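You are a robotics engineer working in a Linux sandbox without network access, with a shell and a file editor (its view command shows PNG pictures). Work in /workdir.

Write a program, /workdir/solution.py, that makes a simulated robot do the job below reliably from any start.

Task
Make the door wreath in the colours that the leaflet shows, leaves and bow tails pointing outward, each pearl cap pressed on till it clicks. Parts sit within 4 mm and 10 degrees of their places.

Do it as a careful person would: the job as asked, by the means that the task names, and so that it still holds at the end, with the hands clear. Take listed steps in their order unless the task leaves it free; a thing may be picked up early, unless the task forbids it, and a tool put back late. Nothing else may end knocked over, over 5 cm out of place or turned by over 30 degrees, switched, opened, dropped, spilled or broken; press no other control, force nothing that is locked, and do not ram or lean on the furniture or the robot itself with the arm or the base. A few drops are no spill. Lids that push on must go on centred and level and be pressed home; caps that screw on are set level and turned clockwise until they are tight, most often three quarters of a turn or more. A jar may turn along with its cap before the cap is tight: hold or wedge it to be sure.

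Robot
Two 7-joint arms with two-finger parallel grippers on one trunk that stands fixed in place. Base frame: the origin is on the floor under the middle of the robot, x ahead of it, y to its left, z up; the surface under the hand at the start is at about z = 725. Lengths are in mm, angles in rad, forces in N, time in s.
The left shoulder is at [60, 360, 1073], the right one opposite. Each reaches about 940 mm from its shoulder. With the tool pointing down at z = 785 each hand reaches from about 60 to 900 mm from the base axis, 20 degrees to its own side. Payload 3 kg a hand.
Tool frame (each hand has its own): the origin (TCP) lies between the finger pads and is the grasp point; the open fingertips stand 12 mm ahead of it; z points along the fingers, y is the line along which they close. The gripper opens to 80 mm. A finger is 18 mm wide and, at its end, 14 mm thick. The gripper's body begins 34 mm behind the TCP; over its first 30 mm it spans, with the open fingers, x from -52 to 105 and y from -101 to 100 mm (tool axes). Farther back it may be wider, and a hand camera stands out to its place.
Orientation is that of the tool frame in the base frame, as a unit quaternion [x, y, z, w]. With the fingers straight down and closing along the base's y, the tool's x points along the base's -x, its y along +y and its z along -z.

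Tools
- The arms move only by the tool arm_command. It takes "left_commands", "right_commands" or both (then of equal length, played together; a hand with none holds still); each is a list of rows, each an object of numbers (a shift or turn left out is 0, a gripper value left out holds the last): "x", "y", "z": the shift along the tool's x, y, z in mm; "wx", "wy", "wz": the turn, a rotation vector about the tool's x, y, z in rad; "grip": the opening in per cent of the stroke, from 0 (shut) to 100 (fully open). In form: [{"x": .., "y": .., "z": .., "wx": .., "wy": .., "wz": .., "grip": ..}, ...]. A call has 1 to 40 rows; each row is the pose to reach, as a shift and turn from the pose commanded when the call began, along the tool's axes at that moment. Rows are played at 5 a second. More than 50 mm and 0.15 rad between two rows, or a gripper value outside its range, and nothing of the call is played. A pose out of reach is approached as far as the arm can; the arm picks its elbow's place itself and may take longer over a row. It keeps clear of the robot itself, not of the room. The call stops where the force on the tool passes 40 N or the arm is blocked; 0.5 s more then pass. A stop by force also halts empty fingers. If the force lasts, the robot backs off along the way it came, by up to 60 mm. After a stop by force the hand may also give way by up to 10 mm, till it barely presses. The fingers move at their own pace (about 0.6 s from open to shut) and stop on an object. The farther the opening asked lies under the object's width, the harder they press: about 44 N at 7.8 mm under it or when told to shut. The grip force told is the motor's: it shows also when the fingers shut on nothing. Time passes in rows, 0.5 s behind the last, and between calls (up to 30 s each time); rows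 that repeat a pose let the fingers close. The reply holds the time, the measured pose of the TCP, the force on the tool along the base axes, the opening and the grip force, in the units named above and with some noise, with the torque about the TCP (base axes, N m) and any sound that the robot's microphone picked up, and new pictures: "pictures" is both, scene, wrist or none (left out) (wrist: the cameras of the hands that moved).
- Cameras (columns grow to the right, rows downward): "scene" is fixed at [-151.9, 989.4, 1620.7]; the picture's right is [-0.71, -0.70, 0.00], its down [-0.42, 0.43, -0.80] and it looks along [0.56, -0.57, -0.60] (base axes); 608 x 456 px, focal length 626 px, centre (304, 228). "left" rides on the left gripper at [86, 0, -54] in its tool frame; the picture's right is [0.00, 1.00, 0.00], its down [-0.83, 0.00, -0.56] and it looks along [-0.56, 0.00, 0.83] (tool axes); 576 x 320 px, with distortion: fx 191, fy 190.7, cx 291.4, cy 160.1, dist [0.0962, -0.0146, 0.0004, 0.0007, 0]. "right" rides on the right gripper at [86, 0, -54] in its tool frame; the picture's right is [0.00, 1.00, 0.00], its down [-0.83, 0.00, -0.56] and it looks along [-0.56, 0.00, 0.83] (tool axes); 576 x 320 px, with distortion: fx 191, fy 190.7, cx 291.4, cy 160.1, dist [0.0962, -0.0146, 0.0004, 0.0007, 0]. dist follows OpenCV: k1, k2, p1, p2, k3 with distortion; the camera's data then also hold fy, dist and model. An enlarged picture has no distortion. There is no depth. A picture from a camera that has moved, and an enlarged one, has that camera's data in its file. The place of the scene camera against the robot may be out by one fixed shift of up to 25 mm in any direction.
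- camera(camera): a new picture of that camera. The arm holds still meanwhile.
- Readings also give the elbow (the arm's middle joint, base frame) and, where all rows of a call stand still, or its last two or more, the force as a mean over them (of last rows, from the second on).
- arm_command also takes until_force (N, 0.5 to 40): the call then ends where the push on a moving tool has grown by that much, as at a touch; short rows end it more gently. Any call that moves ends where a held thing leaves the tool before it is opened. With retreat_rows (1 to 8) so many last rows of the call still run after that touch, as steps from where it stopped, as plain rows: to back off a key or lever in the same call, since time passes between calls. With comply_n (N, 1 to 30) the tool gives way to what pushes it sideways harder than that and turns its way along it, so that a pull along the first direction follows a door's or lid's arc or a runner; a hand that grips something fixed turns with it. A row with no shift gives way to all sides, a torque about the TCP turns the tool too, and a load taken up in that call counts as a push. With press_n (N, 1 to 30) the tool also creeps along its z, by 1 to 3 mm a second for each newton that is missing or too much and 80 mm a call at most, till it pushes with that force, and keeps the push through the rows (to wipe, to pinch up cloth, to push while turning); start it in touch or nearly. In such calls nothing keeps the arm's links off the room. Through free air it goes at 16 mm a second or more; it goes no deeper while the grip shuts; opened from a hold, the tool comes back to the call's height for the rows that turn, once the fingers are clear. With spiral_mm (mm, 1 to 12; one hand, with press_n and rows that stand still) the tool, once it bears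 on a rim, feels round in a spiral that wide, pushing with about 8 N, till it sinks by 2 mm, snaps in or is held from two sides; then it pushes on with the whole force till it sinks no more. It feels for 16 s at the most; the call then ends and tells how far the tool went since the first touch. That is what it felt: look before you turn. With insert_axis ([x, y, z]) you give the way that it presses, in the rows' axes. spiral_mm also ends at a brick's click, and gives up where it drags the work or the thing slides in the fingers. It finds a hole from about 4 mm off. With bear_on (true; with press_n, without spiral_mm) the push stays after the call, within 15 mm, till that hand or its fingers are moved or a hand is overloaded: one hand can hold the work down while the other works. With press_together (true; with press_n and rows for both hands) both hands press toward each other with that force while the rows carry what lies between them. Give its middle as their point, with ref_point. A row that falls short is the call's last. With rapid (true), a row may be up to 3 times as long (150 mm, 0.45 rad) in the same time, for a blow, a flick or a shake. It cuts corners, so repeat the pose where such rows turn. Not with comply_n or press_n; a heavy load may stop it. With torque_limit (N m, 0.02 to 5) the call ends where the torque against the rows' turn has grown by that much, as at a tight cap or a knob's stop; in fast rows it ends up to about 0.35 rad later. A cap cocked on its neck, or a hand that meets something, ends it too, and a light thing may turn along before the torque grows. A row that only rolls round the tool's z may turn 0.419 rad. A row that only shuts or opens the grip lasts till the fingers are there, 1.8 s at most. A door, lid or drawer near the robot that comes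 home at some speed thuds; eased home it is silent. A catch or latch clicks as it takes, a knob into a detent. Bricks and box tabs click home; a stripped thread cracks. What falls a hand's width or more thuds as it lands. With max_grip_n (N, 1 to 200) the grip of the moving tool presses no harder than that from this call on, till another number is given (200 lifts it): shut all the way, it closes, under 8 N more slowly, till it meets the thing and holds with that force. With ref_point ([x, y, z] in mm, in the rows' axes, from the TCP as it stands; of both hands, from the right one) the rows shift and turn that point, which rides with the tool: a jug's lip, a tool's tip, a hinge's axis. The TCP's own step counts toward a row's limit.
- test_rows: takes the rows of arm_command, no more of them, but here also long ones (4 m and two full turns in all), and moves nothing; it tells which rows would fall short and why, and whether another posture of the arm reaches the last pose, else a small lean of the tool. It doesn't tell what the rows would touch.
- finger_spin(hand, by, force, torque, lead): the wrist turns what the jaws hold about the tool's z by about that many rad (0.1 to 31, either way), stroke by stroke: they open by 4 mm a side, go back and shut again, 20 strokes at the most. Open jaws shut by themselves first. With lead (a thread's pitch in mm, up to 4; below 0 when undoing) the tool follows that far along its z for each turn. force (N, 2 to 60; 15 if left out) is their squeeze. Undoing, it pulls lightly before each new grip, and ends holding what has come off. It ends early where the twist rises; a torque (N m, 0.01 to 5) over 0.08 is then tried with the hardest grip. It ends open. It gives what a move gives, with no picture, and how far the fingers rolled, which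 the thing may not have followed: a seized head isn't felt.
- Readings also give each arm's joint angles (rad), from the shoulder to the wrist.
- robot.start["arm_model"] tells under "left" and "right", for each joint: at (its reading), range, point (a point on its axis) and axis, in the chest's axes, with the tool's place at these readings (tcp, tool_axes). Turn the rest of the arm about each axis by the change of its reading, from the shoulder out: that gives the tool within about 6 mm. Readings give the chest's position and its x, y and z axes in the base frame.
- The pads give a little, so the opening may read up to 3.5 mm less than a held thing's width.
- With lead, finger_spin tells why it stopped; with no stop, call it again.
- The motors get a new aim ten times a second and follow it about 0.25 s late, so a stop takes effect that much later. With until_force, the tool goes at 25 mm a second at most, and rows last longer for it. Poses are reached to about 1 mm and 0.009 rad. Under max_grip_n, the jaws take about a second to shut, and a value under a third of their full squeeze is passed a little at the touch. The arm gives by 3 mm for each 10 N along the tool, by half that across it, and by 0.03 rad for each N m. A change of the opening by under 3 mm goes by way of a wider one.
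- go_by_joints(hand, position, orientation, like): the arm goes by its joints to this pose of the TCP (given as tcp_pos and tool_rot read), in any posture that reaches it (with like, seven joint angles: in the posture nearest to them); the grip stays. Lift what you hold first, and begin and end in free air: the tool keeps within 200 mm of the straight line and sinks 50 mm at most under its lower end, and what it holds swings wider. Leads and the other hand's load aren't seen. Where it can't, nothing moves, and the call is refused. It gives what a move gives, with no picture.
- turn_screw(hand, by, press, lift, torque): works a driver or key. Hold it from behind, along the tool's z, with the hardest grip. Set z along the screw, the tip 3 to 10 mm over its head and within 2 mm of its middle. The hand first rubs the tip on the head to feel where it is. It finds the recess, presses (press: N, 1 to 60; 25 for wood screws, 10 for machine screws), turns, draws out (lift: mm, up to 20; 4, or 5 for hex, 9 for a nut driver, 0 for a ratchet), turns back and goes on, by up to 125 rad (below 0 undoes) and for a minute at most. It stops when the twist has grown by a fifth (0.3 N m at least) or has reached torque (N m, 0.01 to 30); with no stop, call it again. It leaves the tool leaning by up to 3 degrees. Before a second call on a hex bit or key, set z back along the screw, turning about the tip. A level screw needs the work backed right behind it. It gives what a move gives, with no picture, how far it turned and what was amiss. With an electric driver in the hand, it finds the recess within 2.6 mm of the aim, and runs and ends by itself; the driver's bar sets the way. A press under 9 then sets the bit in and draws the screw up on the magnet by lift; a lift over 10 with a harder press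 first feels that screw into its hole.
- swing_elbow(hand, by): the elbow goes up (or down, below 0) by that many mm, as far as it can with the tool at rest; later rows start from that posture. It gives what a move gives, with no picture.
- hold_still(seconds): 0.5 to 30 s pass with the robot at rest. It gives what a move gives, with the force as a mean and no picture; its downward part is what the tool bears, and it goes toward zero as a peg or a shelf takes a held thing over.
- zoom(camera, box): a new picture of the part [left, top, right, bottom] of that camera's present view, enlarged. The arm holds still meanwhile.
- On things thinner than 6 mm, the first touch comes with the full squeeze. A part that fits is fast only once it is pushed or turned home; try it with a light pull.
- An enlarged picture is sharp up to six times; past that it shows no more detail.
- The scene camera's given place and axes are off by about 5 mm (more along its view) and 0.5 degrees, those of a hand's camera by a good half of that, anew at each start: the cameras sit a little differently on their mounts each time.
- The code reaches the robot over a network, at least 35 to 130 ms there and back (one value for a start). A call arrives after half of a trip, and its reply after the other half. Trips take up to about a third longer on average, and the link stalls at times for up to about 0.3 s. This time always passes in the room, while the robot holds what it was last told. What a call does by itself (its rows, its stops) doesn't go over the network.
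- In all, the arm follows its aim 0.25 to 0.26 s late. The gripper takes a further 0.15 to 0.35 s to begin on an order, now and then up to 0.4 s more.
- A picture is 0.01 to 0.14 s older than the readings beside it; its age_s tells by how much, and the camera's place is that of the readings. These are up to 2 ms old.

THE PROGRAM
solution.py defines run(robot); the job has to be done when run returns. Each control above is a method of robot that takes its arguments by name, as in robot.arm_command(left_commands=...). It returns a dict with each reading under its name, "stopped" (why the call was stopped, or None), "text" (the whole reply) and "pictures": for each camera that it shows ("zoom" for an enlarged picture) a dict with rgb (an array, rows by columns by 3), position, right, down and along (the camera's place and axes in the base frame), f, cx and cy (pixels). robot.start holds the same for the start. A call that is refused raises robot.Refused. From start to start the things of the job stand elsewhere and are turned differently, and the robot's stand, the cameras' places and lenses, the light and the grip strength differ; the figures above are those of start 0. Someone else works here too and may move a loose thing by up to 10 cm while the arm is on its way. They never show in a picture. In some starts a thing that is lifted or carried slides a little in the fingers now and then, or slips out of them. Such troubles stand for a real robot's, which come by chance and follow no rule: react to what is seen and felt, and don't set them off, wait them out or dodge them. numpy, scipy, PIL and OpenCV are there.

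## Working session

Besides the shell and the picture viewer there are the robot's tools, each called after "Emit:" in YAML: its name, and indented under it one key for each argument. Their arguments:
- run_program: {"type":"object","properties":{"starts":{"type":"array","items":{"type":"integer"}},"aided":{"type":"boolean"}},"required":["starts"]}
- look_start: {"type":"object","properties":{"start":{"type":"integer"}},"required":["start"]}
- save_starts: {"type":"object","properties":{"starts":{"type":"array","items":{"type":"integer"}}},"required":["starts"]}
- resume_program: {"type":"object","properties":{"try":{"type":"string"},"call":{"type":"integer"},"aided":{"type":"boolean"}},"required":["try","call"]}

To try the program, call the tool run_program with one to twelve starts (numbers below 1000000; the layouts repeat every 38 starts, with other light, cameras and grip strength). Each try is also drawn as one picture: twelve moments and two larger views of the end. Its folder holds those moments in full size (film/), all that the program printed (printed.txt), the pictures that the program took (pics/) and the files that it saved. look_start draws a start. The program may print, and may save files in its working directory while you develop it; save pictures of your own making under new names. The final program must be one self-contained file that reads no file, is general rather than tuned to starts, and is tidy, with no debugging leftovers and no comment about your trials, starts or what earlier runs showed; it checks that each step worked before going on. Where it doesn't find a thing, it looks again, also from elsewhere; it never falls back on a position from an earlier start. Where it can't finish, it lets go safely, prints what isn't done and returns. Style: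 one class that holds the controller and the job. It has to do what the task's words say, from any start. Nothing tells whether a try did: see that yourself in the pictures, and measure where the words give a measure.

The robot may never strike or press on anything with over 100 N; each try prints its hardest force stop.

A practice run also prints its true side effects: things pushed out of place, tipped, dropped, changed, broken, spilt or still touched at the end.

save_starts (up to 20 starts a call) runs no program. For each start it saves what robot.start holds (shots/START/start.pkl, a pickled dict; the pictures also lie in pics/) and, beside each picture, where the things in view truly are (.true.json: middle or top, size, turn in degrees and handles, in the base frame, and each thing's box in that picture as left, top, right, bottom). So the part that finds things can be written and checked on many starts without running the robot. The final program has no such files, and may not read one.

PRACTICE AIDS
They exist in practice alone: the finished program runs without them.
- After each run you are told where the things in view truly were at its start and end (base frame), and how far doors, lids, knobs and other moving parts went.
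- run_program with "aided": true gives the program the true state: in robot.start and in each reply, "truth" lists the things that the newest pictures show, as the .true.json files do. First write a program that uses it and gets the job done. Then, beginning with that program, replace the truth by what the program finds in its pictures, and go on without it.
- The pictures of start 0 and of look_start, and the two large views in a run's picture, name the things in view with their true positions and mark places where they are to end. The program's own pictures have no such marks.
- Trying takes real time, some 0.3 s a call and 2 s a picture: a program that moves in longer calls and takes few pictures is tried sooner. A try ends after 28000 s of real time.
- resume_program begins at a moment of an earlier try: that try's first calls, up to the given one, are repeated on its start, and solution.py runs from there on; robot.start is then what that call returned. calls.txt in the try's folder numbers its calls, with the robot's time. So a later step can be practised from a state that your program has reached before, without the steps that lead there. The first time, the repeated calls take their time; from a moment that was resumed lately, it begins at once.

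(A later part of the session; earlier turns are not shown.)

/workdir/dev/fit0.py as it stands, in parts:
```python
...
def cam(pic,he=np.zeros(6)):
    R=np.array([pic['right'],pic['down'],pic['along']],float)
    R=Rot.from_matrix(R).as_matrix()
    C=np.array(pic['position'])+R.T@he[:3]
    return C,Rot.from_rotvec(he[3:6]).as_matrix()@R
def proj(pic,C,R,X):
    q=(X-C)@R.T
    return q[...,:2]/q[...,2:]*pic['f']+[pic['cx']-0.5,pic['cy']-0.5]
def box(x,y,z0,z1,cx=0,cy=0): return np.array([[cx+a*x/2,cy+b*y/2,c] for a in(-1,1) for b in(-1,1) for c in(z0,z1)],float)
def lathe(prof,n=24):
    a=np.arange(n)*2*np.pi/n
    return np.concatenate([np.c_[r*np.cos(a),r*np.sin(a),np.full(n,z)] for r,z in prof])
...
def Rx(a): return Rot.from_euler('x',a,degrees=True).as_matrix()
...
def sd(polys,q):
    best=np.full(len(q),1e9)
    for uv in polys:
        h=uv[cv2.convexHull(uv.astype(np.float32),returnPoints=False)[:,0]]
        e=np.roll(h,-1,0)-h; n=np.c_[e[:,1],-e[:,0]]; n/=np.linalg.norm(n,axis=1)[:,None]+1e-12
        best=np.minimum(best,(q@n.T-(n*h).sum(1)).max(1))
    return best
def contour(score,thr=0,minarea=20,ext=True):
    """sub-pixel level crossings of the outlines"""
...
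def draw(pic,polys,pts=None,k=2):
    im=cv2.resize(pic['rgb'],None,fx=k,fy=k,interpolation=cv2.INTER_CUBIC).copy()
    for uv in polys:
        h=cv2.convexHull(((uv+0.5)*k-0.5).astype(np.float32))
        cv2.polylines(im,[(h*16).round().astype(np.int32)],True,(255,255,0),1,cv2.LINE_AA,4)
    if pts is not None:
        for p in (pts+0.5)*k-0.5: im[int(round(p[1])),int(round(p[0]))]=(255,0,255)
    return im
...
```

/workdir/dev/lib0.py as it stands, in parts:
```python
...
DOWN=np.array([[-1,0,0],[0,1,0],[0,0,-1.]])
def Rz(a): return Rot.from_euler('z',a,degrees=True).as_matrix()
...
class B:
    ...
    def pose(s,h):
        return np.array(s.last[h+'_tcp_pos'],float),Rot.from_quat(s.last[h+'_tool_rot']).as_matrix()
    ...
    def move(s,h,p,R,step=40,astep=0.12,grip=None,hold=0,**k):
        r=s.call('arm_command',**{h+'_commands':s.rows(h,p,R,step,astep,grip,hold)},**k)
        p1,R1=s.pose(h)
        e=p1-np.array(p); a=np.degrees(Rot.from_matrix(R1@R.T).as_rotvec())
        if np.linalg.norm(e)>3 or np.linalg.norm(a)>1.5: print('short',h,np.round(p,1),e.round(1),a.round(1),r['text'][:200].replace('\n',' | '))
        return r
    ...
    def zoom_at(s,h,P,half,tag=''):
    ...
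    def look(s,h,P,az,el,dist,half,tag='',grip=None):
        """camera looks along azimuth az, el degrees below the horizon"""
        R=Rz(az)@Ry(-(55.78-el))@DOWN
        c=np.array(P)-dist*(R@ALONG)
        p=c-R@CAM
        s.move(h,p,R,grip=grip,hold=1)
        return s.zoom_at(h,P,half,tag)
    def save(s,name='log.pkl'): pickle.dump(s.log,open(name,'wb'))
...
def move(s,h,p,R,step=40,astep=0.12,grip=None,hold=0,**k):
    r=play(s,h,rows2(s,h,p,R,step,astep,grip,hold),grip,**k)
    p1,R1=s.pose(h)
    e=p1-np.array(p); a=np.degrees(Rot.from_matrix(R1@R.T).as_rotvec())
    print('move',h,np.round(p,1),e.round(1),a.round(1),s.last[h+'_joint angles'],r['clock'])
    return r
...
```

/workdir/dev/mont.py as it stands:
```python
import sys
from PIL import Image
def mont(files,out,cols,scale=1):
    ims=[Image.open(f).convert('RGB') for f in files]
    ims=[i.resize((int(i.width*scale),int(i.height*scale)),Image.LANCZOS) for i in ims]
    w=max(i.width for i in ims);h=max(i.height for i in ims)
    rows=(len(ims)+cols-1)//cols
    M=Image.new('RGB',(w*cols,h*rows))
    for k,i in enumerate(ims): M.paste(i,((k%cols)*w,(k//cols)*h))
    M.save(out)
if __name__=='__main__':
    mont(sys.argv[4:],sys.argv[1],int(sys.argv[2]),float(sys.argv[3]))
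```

```bash
cd /workdir; sed -i "s/print('move',h/if np.linalg.norm(e)>5: print('move',h/" dev/lib0.py; sed -i "s/        s.move(h,p,R,grip=grip,hold=1)/        s.move(h,p,R,grip=grip,hold=5)/" dev/lib0.py; cat dev/lib0.py - > solution.py <<'E'
def run(robot):
    b=B(robot); np.set_printoptions(suppress=True,precision=2,linewidth=200)
    b.move('left',(450,400,1000),DOWN)
    for h,sg,things in (('right',-1,(((444,-95,735),'leaf',30),((576,-268,748),'bow',38),((620,-132,740),'leafside',30))),('left',1,(((460,473,733),'blossom',32),((421,183,734),'pearl',15)))):
        for P,tag,half in things:
            V=((0,85),(0,40),(-45,20),(-90,15),(-135,35),(-170,50),(-90,60),(45,30),(80,20)) if tag in('leaf','bow') else ((0,85),(0,35),(-60,15),(-120,35),(60,25))
            for az,el in V:
                b.look(h,P,sg*az,el,190 if el>25 else 260,half,tag)
                b.move(h,b.pose(h)[0]+[0,0,40],b.pose(h)[1])
        b.move(h,(450,sg*400,1000),DOWN)
    # the right gripper as the left camera sees it
    for g,az in ((100,0),(100,90),(20,0),(20,45),(20,90)):
        b.move('right',(500,-120,900),Rz(az)@DOWN,grip=g,hold=5)
        p,R=b.pose('right')
        b.look('left',p+[0,0,10],-90,5,330,45,'grip'); b.log[-1]['other']=b.pose('right'),b.last['right_grip_width']
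        if g==100: b.zoom_at('left',p+[0,0,80],130,'grip'); b.log[-1]['other']=b.pose('right'),b.last['right_grip_width']
    b.save()
E
```

```text
(no output)
```

Emit:
run_program:
  starts: [13]

```text
start 13: the program crashed; ended at 126 s after 101 calls; force stops 0; side effects: none; picture: runs/007_start13/film.png
truly, at the start (base frame, mm): wreath ring middle [658.0, 31.0, 741.0], turned -90.0 degrees; pink blossom middle [778.0, 373.0, 741.0], turned -165.0 degrees; leaf sprig middle [444.0, -95.0, 733.0], turned 33.0 degrees; yellow blossom middle [691.0, 351.0, 741.0], turned 7.0 degrees; leaf sprig middle [767.0, -439.0, 740.0], turned 32.0 degrees; purple blossom middle [693.0, 251.0, 741.0], turned -178.0 degrees; leaf sprig middle [632.0, -259.0, 748.0], turned -90.0 degrees; purple blossom middle [368.0, 416.0, 733.0], turned -64.0 degrees; leaf sprig middle [620.0, -132.0, 740.0], turned 150.0 degrees; yellow blossom middle [460.0, 473.0, 733.0], turned -109.0 degrees; leaf sprig middle [647.0, -373.0, 741.0], turned 128.0 degrees; pink blossom middle [395.0, 123.0, 733.0], turned -74.0 degrees; leaf sprig middle [818.0, -291.0, 740.0], turned 84.0 degrees; ribbon bow middle [576.0, -268.0, 748.0], turned -77.0 degrees; pearl cap middle [364.0, 211.0, 734.0], turned 52.0 degrees; pearl cap middle [676.0, 439.0, 742.0], turned 73.0 degrees
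truly, at the end (base frame, mm): wreath ring middle [658.0, 31.0, 741.0], turned -90.0 degrees; pink blossom middle [778.0, 373.0, 741.0], turned -165.0 degrees; leaf sprig middle [444.0, -95.0, 733.0], turned 33.0 degrees; yellow blossom middle [691.0, 351.0, 741.0], turned 7.0 degrees; leaf sprig middle [767.0, -439.0, 740.0], turned 32.0 degrees; purple blossom middle [693.0, 251.0, 741.0], turned -178.0 degrees; leaf sprig middle [632.0, -259.0, 748.0], turned -90.0 degrees; purple blossom middle [368.0, 416.0, 733.0], turned -64.0 degrees; leaf sprig middle [620.0, -132.0, 740.0], turned 150.0 degrees; yellow blossom middle [460.0, 473.0, 733.0], turned -109.0 degrees; leaf sprig middle [647.0, -373.0, 741.0], turned 128.0 degrees; pink blossom middle [395.0, 123.0, 733.0], turned -74.0 degrees; leaf sprig middle [818.0, -291.0, 740.0], turned 84.0 degrees; ribbon bow middle [576.0, -268.0, 748.0], turned -77.0 degrees; pearl cap middle [364.0, 211.0, 734.0], turned 52.0 degrees; pearl cap middle [676.0, 439.0, 742.0], turned 73.0 degrees
 0.63, -1.07, 2.19, -2.065, -0.567, 2.093] 53.9
move right [ 529.2 -273.9  900.7] [ -0.2  -2.4 -31.4] [ 0.2 -0.7  0. ] [1.044, 0.609, -1.096, 2.201, -2.073, -0.565, 2.087] 54.7
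move right [ 652.1 -132.   840.2] [-123.1 -143.6   28.5] [  1.2 -45.6  15. ] [1.038, 0.613, -1.093, 2.197, -2.07, -0.572, 2.087] 55.5
move right [ 529.  -275.6  908.7] [ -1.1  -1.3 -32.6] [ 0.2 -0.6  0.6] [1.054, 0.586, -1.11, 2.211, -2.079, -0.565, 2.077] 56.3
move right [ 563.9 -132.   829. ] [ -33.5 -127.1   40.3] [-4.3  2.8 12.8] [1.103, 0.634, -1.131, 2.215, -1.993, -0.576, 2.075] 57.0
move right [ 530.4 -259.1  909.3] [ -1.6  -0.5 -30.6] [ 0.1 -0.8  0. ] [1.131, 0.611, -1.161, 2.227, -2.009, -0.569, 2.084] 57.8
move right [ 648.  -180.6  829. ] [-64.  -53.2  21.1] [ 10.6  -3.3 -39.2] [-0.443, 0.763, 0.548, 1.754, -2.864, -0.572, 1.438] 64.4
move right [ 584.  -233.8  890.1] [ -2.8   0.2 -22.6] [-0.  -0.6 -0.1] [-0.457, 0.716, 0.559, 1.784, -2.841, -0.578, 1.431] 65.2
move right [552.9 -15.8 847.5] [  19.2 -157.4   14.5] [  4.   13.1 102.5] [0.431, 0.581, -0.284, 1.836, -2.459, -0.567, 2.063] 67.5
move right [ 572.1 -173.2  902. ] [ -0.5  -1.7 -31.9] [ 0.3 -0.2  0. ] [0.429, 0.562, -0.286, 1.847, -2.459, -0.574, 2.058] 68.5
move right [ 450 -400 1000] [ 116.1  218.3 -125.8] [  8.5 -17.4  40.7] [0.443, 0.539, -0.309, 1.874, -2.466, -0.572, 2.08] 69.3
move left [347.4 315.3 856.5] [ -1.7  -0.4 -15.8] [ 0.3  0.3 -0.2] [2.161, 0.284, -2.115, 3.033, 1.815, 0.838, -2.67] 114.6
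Traceback (most recent call last):
  File "solution.py", line 103, in run
    b.look(h,P,sg*az,el,190 if el>25 else 260,half,tag)
    ~~~~~~^^^^^^^^^^^^^^^^^^^^^^^^^^^^^^^^^^^^^^^^^^^^^
  File "solution.py", line 54, in look
    s.move(h,p,R,grip=grip,hold=5)
    ~~~~~~^^^^^^^^^^^^^^^^^^^^^^^^
  File "solution.py", line 90, in move
    r=play(s,h,rows2(s,h,p,R,step,astep,grip,hold),grip,**k)
  File "solution.py", line 86, in play
    r=s.call('arm_command',**{h+'_commands':rows},**k)
  File "solution.py", line 14, in call
    r=getattr(s.r,name)(**k)
Refused: row 1 steps farther than a row can; nothing moved
```

```bash
cd /workdir; ls runs/007_start13/pics/*zoom*.png | tail -7 | xargs python3 dev/mont.py dev/m1.png 3 1.1;  ls runs/007_start13/pics/*zoom*.png | head -33 | xargs python3 dev/mont.py dev/m2.png 5 0.68
```

```text
(no output)
```

View /workdir/dev/m1.png

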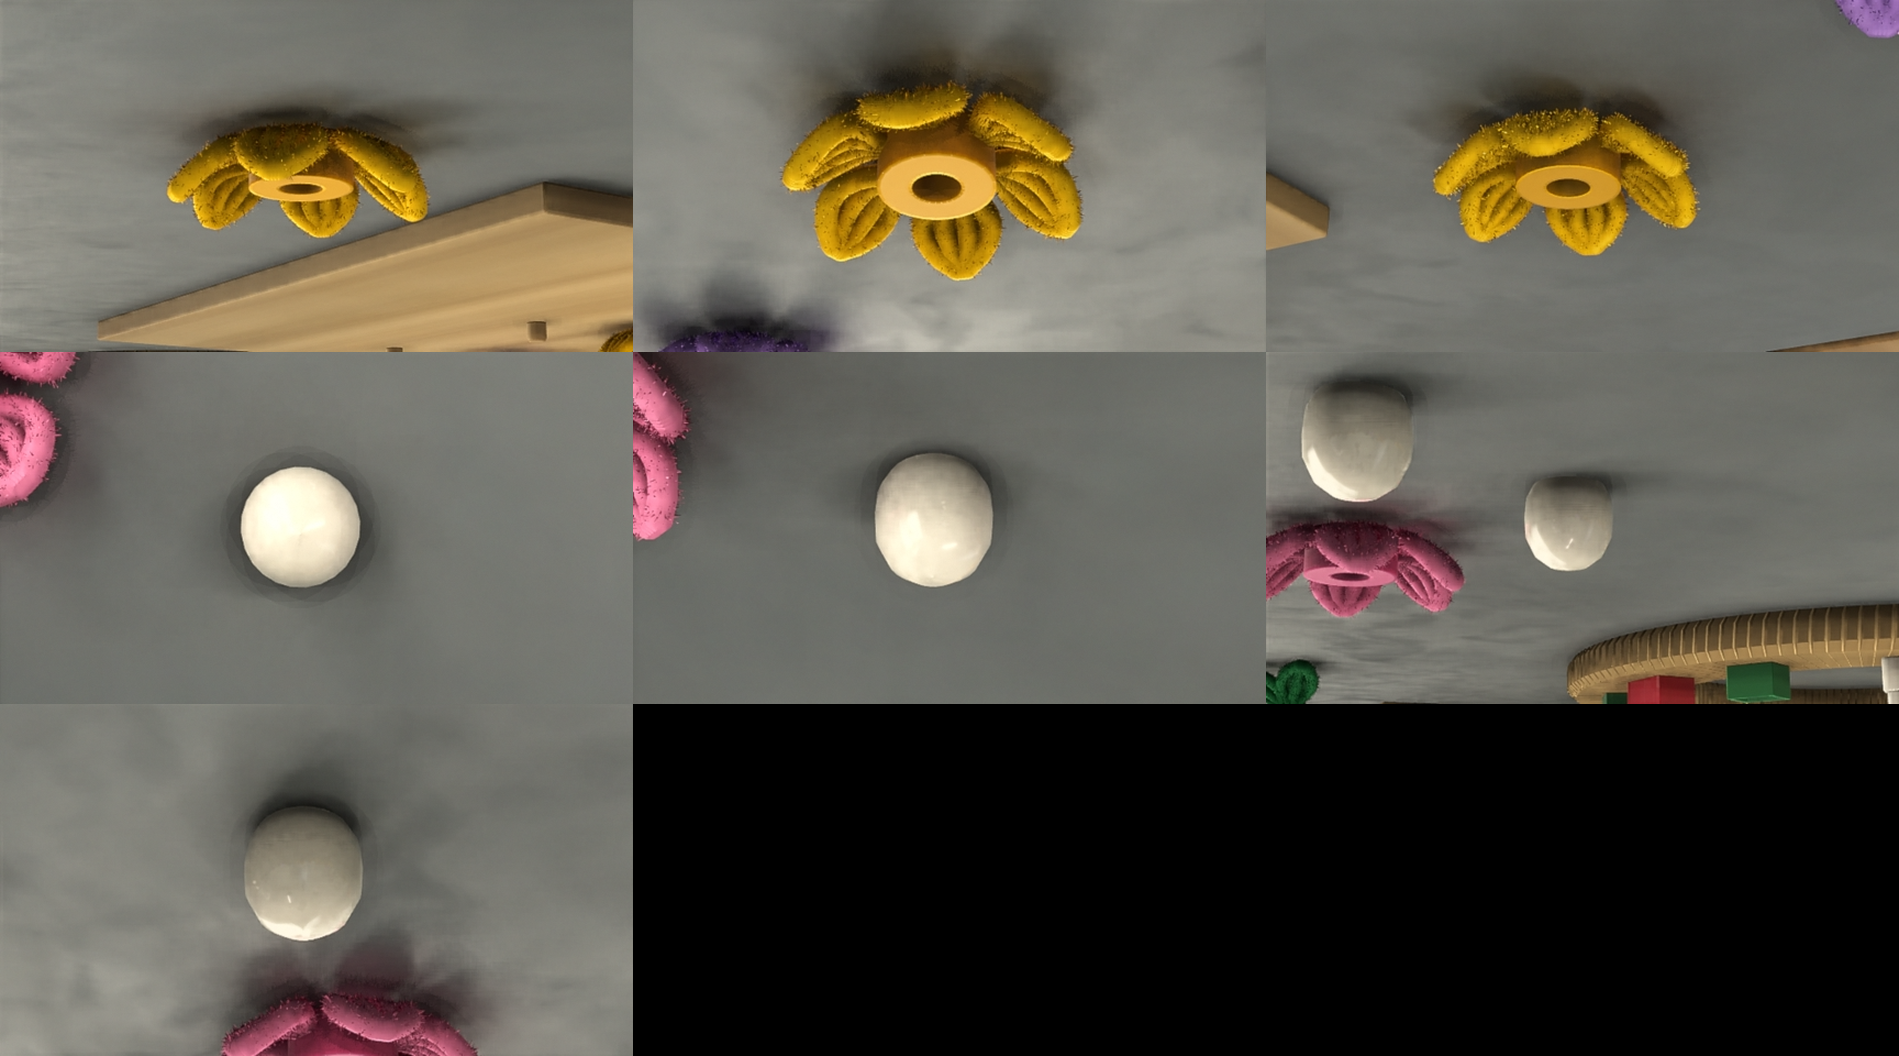

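View /workdir/dev/m2.png

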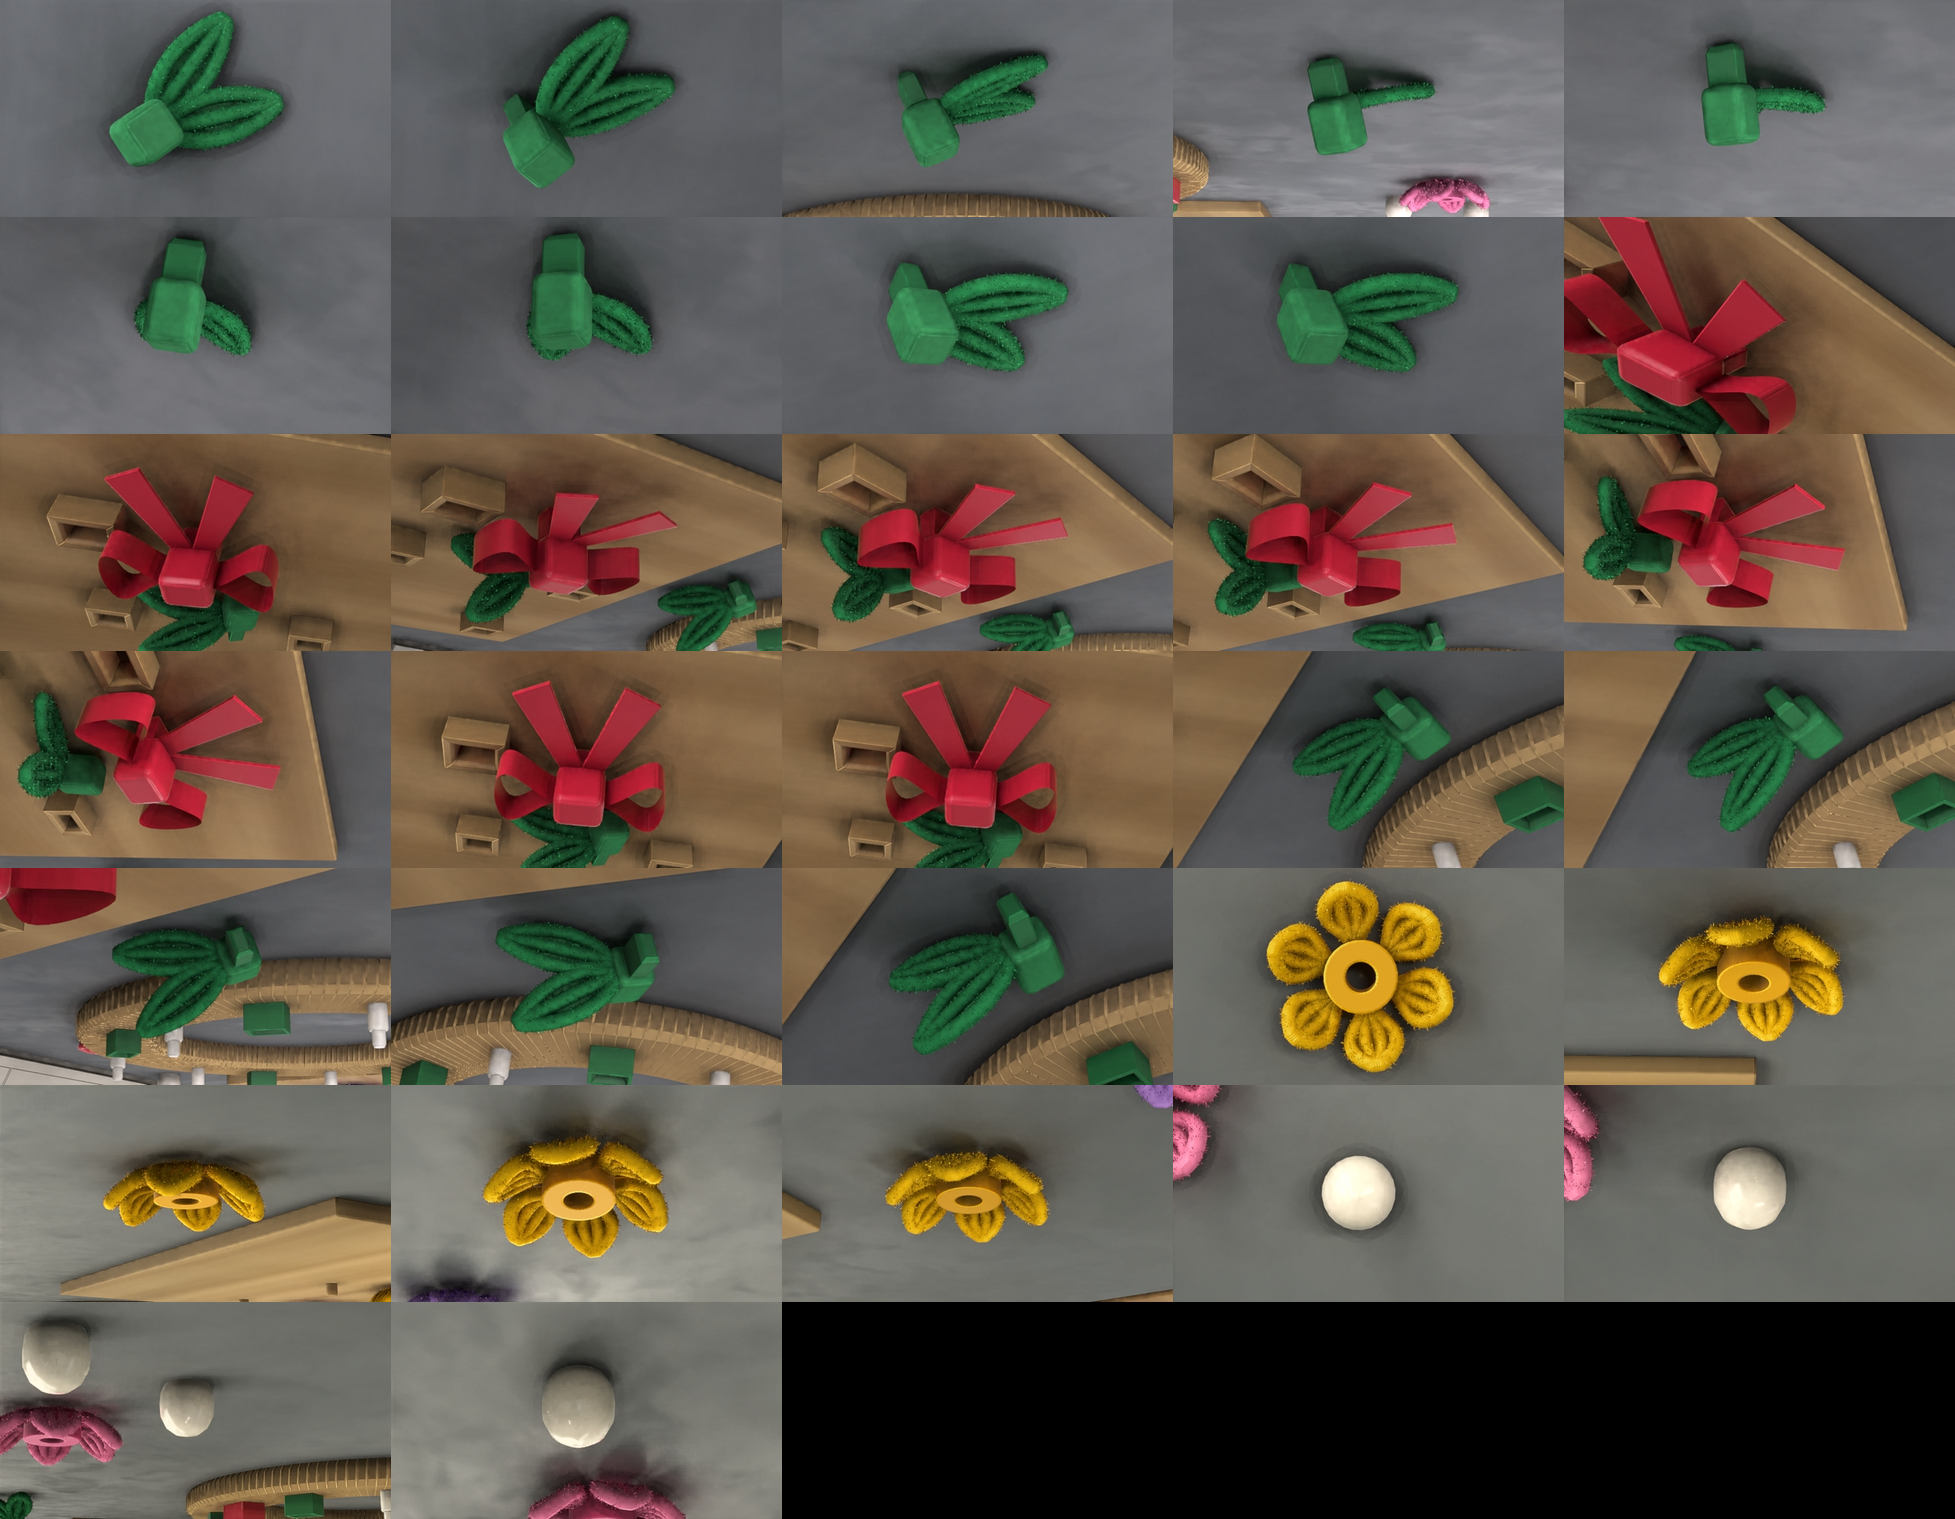

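```bash
cd /workdir; cat >> dev/fit0.py <<'E'
import json,glob
def loadpics(run):
    out=[]
    for f in sorted(glob.glob(run+'/pics/*zoom.png')):
        d=json.load(open(f[:-3]+'json'));d['rgb']=cv2.imread(f)[:,:,::-1].copy();out.append(d)
    return out
def rbox(x,y,z0,z1,r):
    P=[]
    dirs=[(1,0,0),(0,1,0),(0,0,1),(.707,.707,0),(.707,0,.707),(0,.707,.707),(.577,.577,.577)]
    for a in(-1,1):
        for b in(-1,1):
            for c in(-1,1):
                for d in dirs: P.append([a*(x/2-r+r*d[0]),b*(y/2-r+r*d[1]),(z0+z1)/2+c*((z1-z0)/2-r+r*d[2])])
    return np.array(P)
def fitmodel(model,p0,poses,views,fixed=(),tols=(40,12,5),nfev=15):
    """views: (pic,he,pose index,points)"""
    names=[k for k in p0 if k not in fixed]; x=np.r_[[p0[k] for k in names],np.ravel(poses)]
    def polys(x,v):
        d=dict(p0,**dict(zip(names,x)));T=x[len(names):].reshape(-1,6)[v[2]]
        R=Rot.from_euler('ZXY',T[3:],degrees=True).as_matrix();C,Rc=v[4]
        return [proj(v[0],C,Rc,V@R.T+T[:3]) for V in cache(d)]
    memo={}
    def cache(d):
        k=tuple(d.values())
        if k not in memo: memo.clear();memo[k]=model(d)
        return memo[k]
    views=[tuple(v)+(cam(v[0],v[1]),) for v in views]
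    for tol in tols:
        sel=[v[3][np.abs(sd(polys(x,v),v[3]))<tol] for v in views]
        x0=x.copy()
        r=least_squares(lambda x:np.concatenate([sd(polys(x,v),q) for v,q in zip(views,sel)]+[(x-x0)*.3]),x,loss='soft_l1',f_scale=1,max_nfev=nfev);x=r.x
        print(tol,len(r.fun),np.median(abs(r.fun)).round(2),r.fun.std().round(2))
    d=dict(p0,**{k:round(float(v),2) for k,v in zip(names,x)});print(d);print(x[len(names):].reshape(-1,6).round(2))
    return d,[draw(v[0],polys(x,v),v[3],k=1) for v in views]
E
cat > dev/fitleaf.py <<'E'
import sys; sys.path.insert(0,'dev')
from fit0 import *
np.set_printoptions(suppress=True)
P=loadpics('runs/007_start13');he=np.load('dev/he13right.npy')
def model(d):
    out=[rbox(d['bx'],d['by'],0,d['bh'],d['br'])]
    c=d['ch'];out.append(np.r_[box(d['tx'],d['ty'],1,-d['th']+d['cz']),box(d['tx']-2*c,d['ty']-2*c,-d['th'],-d['th'])[::2]])
    S=np.array([0,.15,.35,.55,.75,.9,1.])*d['L'];W=[d[f'w{i}'] for i in range(7)];t=d['t']/2
    V=[]
    for s,w in zip(S,W):
        for sg in(-1,1):
            V+=[(sg*w,s,0),(sg*(w-.3*t),s-(.3*t if s==S[-1] else 0),.7*t),(sg*(w-.3*t),s-(.3*t if s==S[-1] else 0),-.7*t),(sg*max(w-t,0.1),min(s,S[-1]-t),t),(sg*max(w-t,.1),min(s,S[-1]-t),-t)]
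    V=np.array(V)
    for sg in(-1,1): out.append(V@(Rz(-sg*d['a'])@Rx(d['pitch'])).T+[sg*d['x0'],d['y0'],d['z0']])
    return out
p0=dict(bx=14,by=14,bh=18,br=2,tx=10,ty=6,th=12,ch=1,cz=1.5,L=38,t=4,a=22,pitch=0,x0=0,y0=5,z0=2.5,w0=2.5,w1=5.5,w2=7.5,w3=7.5,w4=6,w5=4,w6=1.5)
def pts(p):
    r,g,b=p['rgb'].astype(float).transpose(2,0,1)
    cs=contour((g-r)/(g+r+10)-0.17,0,2000)
    c=min(cs,key=lambda c:np.linalg.norm(c.mean(0)-[288,160]));return c[::4]
views=[(P[i],he,0,pts(P[i])) for i in range(8)]+[(P[i],he,1,pts(P[i])) for i in (18,20,21,22)]
from scipy.optimize import least_squares
def init(vs,c,cands):
    best=None
    for e in cands:
        R=Rot.from_euler('ZXY',e,degrees=True).as_matrix();t=np.array(c)-R@[0,17,3]
        cost=sum(np.abs(sd([proj(v[0],*cam(v[0],he),V@R.T+t) for V in model(p0)],v[3])).mean() for v in vs)
        if best is None or cost<best[0]: best=(cost,np.r_[t,e])
    print(best);return best[1]
T0=init(views[:8],(444,-95,733),[(a,-23,0) for a in range(0,360,10)])
T1=init(views[8:],(620,-132,740),[(a,b,c) for a in range(0,360,15) for b in (15,) for c in (90,-90)])
d,ims=fitmodel(model,p0,[T0,T1],views,fixed=('y0',))
save(ims,3)
E
time python3 dev/fitleaf.py
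```

```text
(np.float64(52.43726321151549), array([ 452.41038795, -109.56721924,  736.88091462,   30.        ,
        -23.        ,    0.        ]))
(np.float64(31.29799281817086), array([ 603.36232693, -130.64777748,  735.60007623,  255.        ,
         15.        ,  -90.        ]))
40 2120 0.77 2.78
12 2104 0.75 1.38
5 2088 0.75 1.21
{'bx': 14.26, 'by': 14.09, 'bh': 18.25, 'br': 3.06, 'tx': 10.25, 'ty': 6.2, 'th': 12.11, 'ch': 1.29, 'cz': 2.49, 'L': 38.13, 't': 5.43, 'a': 19.64, 'pitch': 5.72, 'x0': 1.99, 'y0': 5, 'z0': 2.53, 'w0': 2.66, 'w1': 6.09, 'w2': 8.36, 'w3': 8.47, 'w4': 6.91, 'w5': 4.56, 'w6': 2.18}
[[ 453.96 -108.51  736.32   33.55  -22.6    -0.03]
 [ 604.56 -125.98  733.33  241.02   19.42  -89.92]]
real	0m9.544s
user	0m12.176s
sys	0m0.411s
```

View /workdir/dev/m1.png

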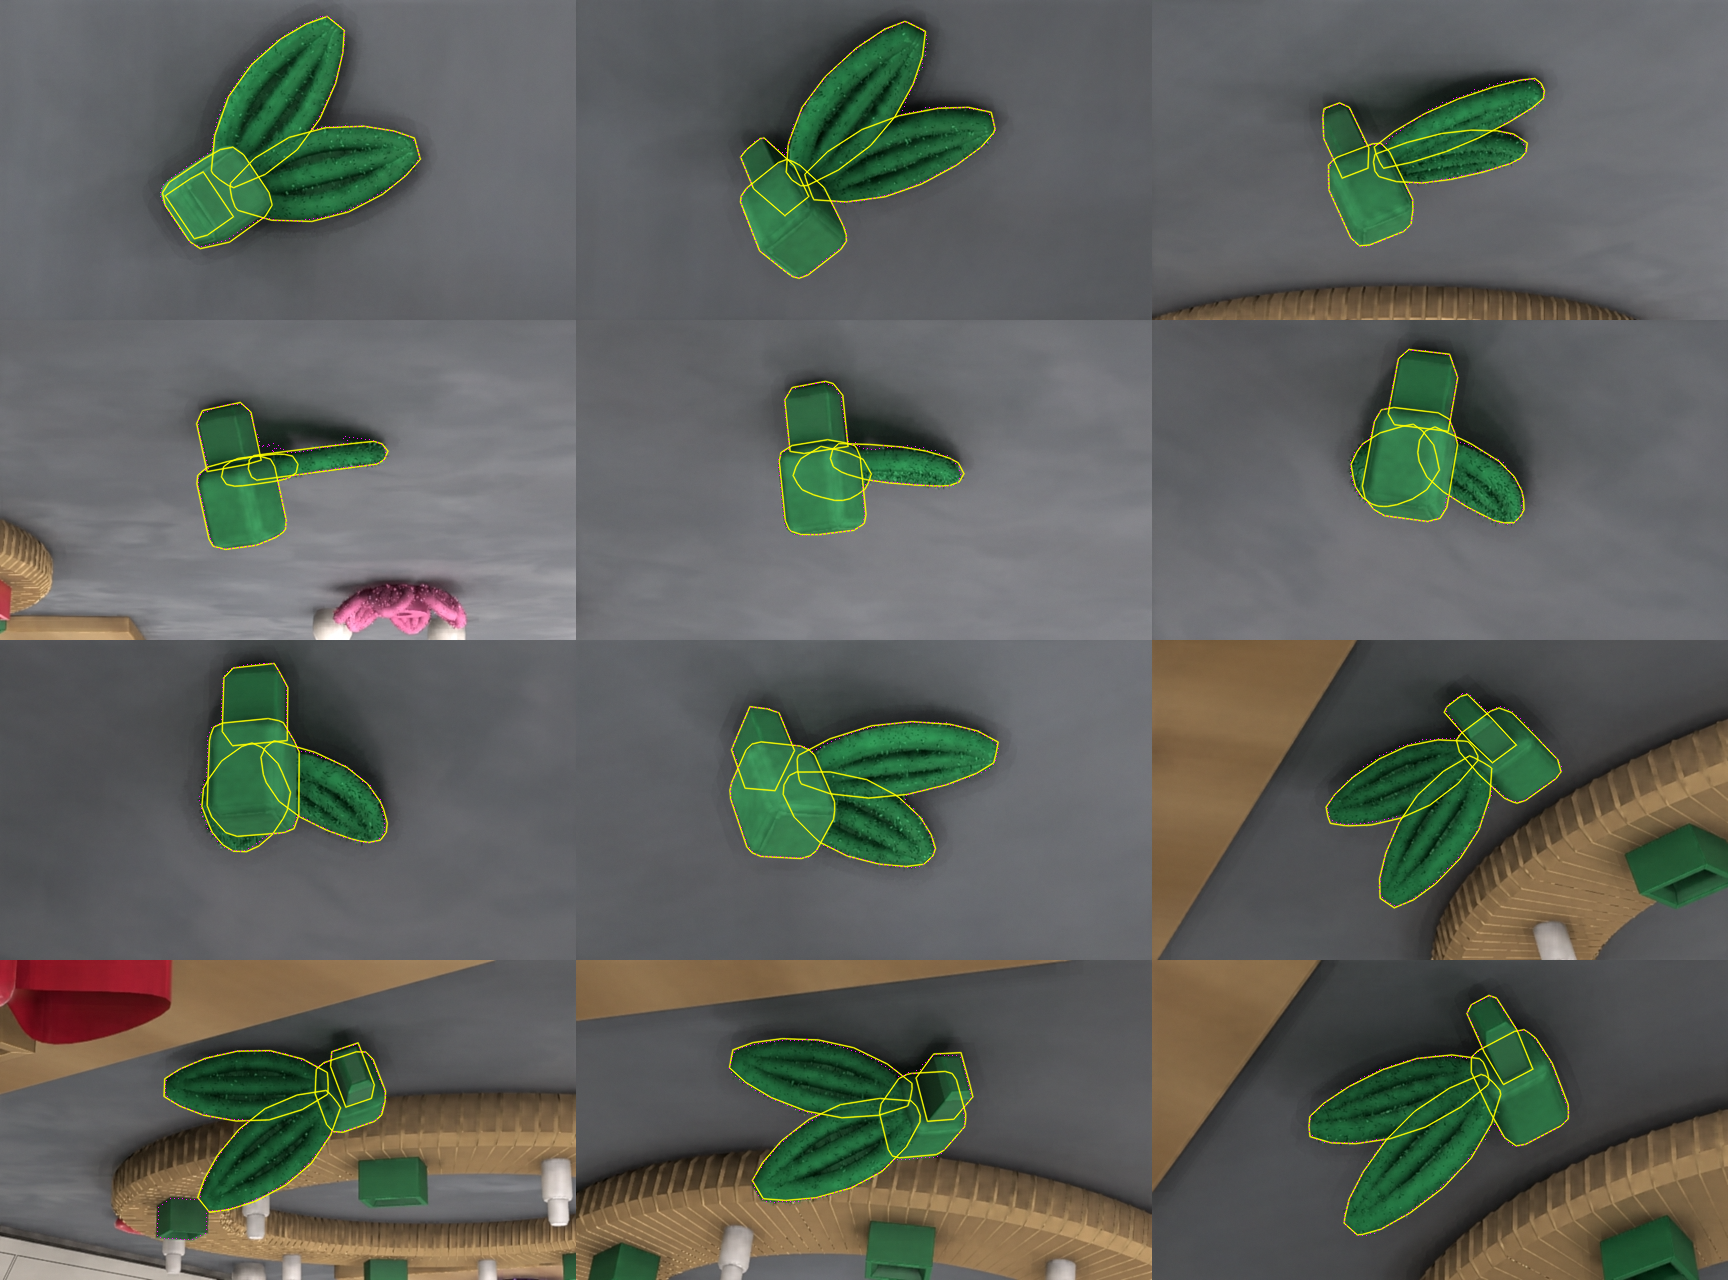

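```bash
cd /workdir; python3 - <<'E'
import sys; sys.path.insert(0,'dev')
from fit0 import *
P=loadpics('runs/007_start13');Q=loadpics('runs/004_start3')
ims=[cv2.resize(p['rgb'][::-1,::-1][:,80:496],None,fx=1.5,fy=1.5,interpolation=cv2.INTER_CUBIC) for p in (P[9],P[10],P[11],P[14],P[15],P[16],Q[4],Q[5],Q[6])]
save(ims,3)
E
```

```text
(no output)
```

View /workdir/dev/m1.png

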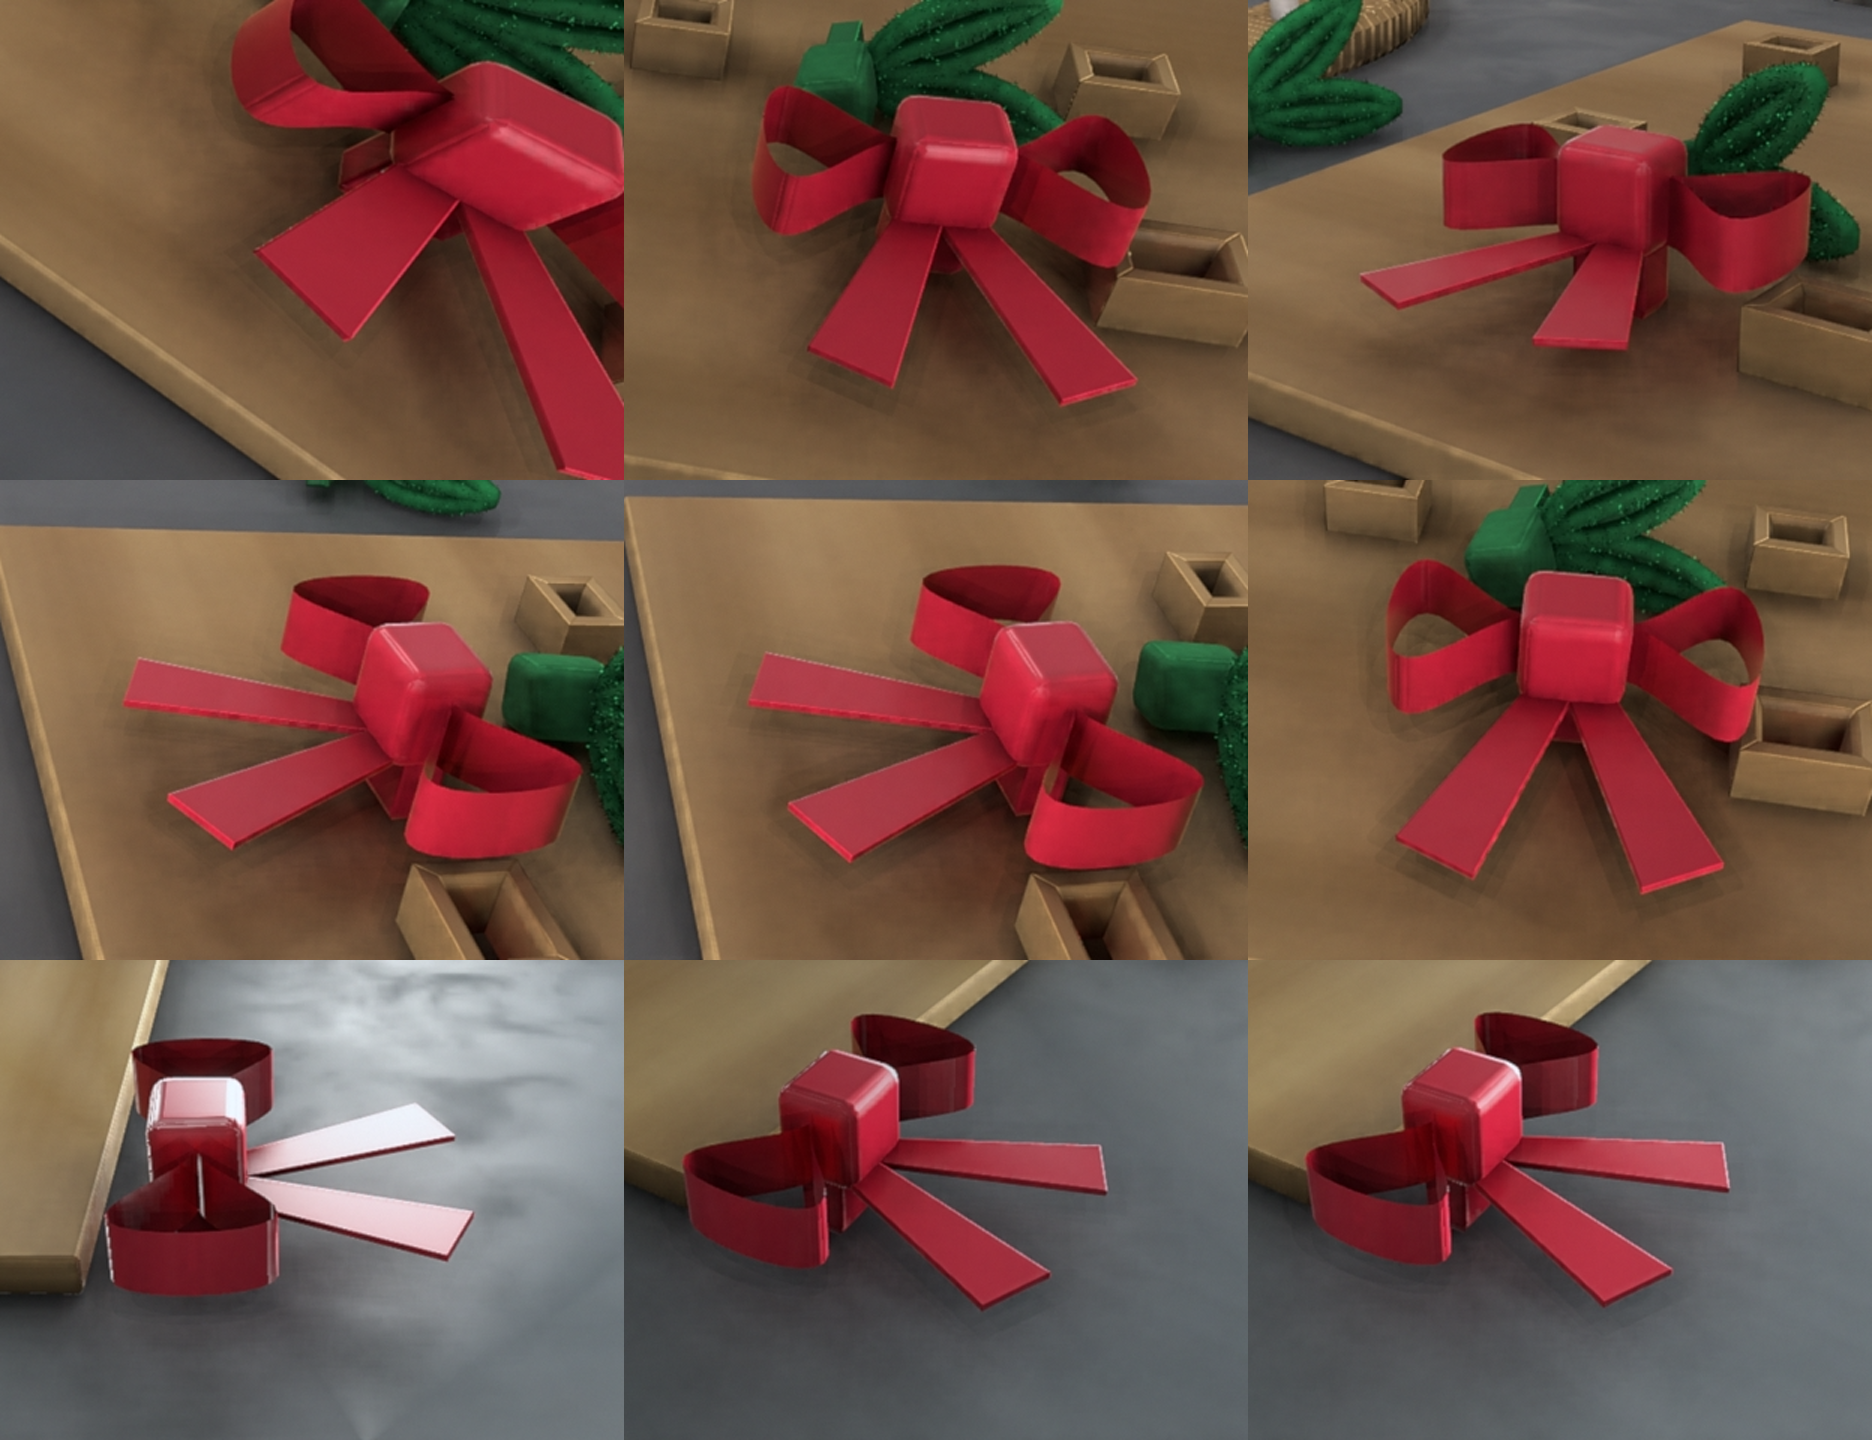

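```bash
cd /workdir; cat > dev/fitbow.py <<'E'
import sys; sys.path.insert(0,'dev')
from fit0 import *
np.set_printoptions(suppress=True)
P=loadpics('runs/007_start13');he=np.load('dev/he13right.npy')
def model(d):
    out=[rbox(d['bx'],d['by'],0,d['bh'],d['br'])]
    c=d['ch'];out.append(np.r_[box(d['tx'],d['ty'],1,-d['th']+d['cz']),box(d['tx']-2*c,d['ty']-2*c,-d['th'],-d['th'])[::2]])
    for s in(-1,1):
        Q=[(d['a0'],7,d['z0']),(d['a1'],7,d['z0']),(d['ax'],d['ay'],d['z1']),(d['cx'],d['cy'],d['z1'])]
        out.append(np.array([(s*x,y,z+e) for x,y,z in Q for e in(0,d['tt'])]))
        Q=[(d['l0'],.3),(d['l1'],d['m1']),(d['l2'],d['m2']),(d['l3'],d['m3']),(d['l4'],d['m4']),(d['l5'],2.5)]
        out.append(np.array([(s*x,k*y,z+d['sl']*(x-10)) for x,y in Q for k in(-1,1) for z in (d['lz0'],d['lz1'])]))
        out.append(box(5,1.2,d['lz0'],d['lz1'],s*10.5))
    return out
p0=dict(bx=17,by=16,bh=18,br=2.5,tx=14,ty=8,th=12,ch=1.2,cz=2.5,a0=0.5,a1=7,ax=21,ay=41,cx=10,cy=46,z0=0,z1=0,tt=1.2,l0=11,l1=23,m1=11,l2=25.5,m2=12,l3=28,m3=11,l4=30,m4=7,l5=31,sl=0,lz0=2,lz1=13)
def pts(p):
    r,g,b=p['rgb'].astype(float).transpose(2,0,1)
    cs=contour((r-g)/(g+r+10)-0.3,0,2000)
    c=max(cs,key=len);return c[::3]
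views=[(P[i],he,0,pts(P[i])) for i in (9,10,11,12,13,14,15,16)]
R=Rz(-77+180);
def init(vs,c,cands,o):
    best=None
    for e in cands:
        R=Rot.from_euler('ZXY',e,degrees=True).as_matrix();t=np.array(c)-R@o
        cost=sum(np.abs(sd([proj(v[0],*cam(v[0],he),V@R.T+t) for V in model(p0)],v[3])).mean() for v in vs)
        if best is None or cost<best[0]: best=(cost,np.r_[t,e])
    print(best);return best[1]
T0=init(views,(576,-268,748),[(a,0,0) for a in range(3,360,10)],[0,17,3])
d,ims=fitmodel(model,p0,[T0],views,fixed=('ch','cz','th'))
he=np.load('dev/he13left.npy')
def model(d):
    out=[lathe([(d['r'],0),(d['r'],d['h']-.5),(d['r']-.5,d['h'])],24)]
    S=np.array([0,.25,.45,.62,.78,.92,1.])*d['L'];W=[d[f'w{i}'] for i in range(7)];t=d['t']/2
    V=[]
    for i,(s,w) in enumerate(zip(S,W)):
        cup=d['cup']*w*w/64+d['bend']*(s/d['L'])**2
        for sg in(-1,1):
            e=(.3*t if i==6 else 0)
            V+=[(sg*w,s,cup),(sg*(w-.3*t),s-e,cup+.7*t),(sg*(w-.3*t),s-e,cup-.7*t),(sg*max(w-t,0.1),min(s,S[-1]-t),cup+t),(sg*max(w-t,.1),min(s,S[-1]-t),cup-t)]
    V=np.array(V)@Rx(d['pitch']).T+[0,d['y0'],d['z0']]
    return out+[V@Rz(a).T for a in range(0,360,60)]
p0=dict(r=11,h=11,L=22,t=4.5,pitch=30,y0=10,z0=3,cup=0,bend=0,w0=3,w1=6,w2=8,w3=8.5,w4=7.5,w5=5,w6=2)
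def pts(p):
    r,g,b=p['rgb'].astype(float).transpose(2,0,1)
    cs=contour((g-b)/(g+b+10)-0.33,0,2000)
    c=min(cs,key=lambda c:np.linalg.norm(c.mean(0)-[288,160]));return c[::3]
views=[(P[i],he,0,pts(P[i])) for i in range(23,28)]
T0=init(views,(460,473,725),[(a,0,0) for a in range(0,60,5)],[0,0,0])
d,im2=fitmodel(model,p0,[T0],views,fixed=('y0',));ims+=im2
save(ims,3)
E
time python3 dev/fitbow.py
```

```text
(np.float64(42.64121393643492), array([ 592.5642911 , -264.17583208,  745.        ,  103.        ,
          0.        ,    0.        ]))
40 3066 0.65 3.11
12 3005 0.64 1.69
5 2928 0.6 1.08
{'bx': 17.83, 'by': 15.92, 'bh': 18.46, 'br': 2.62, 'tx': 13.35, 'ty': 9.28, 'th': 12, 'ch': 1.2, 'cz': 2.5, 'a0': -0.82, 'a1': 8.8, 'ax': 24.29, 'ay': 39.94, 'cx': 11.93, 'cy': 46.08, 'z0': 1.96, 'z1': 1.95, 'tt': 0.75, 'l0': 10.15, 'l1': 22.0, 'm1': 11.32, 'l2': 25.62, 'm2': 13.38, 'l3': 28.69, 'm3': 11.26, 'l4': 30.14, 'm4': 7.76, 'l5': 30.91, 'sl': -0.02, 'lz0': 1.8, 'lz1': 14.05}
[[ 591.76 -263.18  743.86  103.22   -0.13   -0.01]]
(np.float64(30.51320776505243), array([460., 473., 725.,  40.,   0.,   0.]))
40 1482 0.85 1.39
12 1482 0.82 1.38
5 1475 0.82 1.33
{'r': 11.43, 'h': 9.87, 'L': 21.57, 't': 4.66, 'pitch': 45.7, 'y0': 10, 'z0': 1.33, 'cup': -2.39, 'bend': -3.33, 'w0': 2.86, 'w1': 7.97, 'w2': 9.68, 'w3': 8.98, 'w4': 7.32, 'w5': 4.27, 'w6': 2.0}
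[[458.8  472.88 724.85  41.17  -0.06   0.29]]
real	0m15.710s
user	0m21.288s
sys	0m0.220s
```

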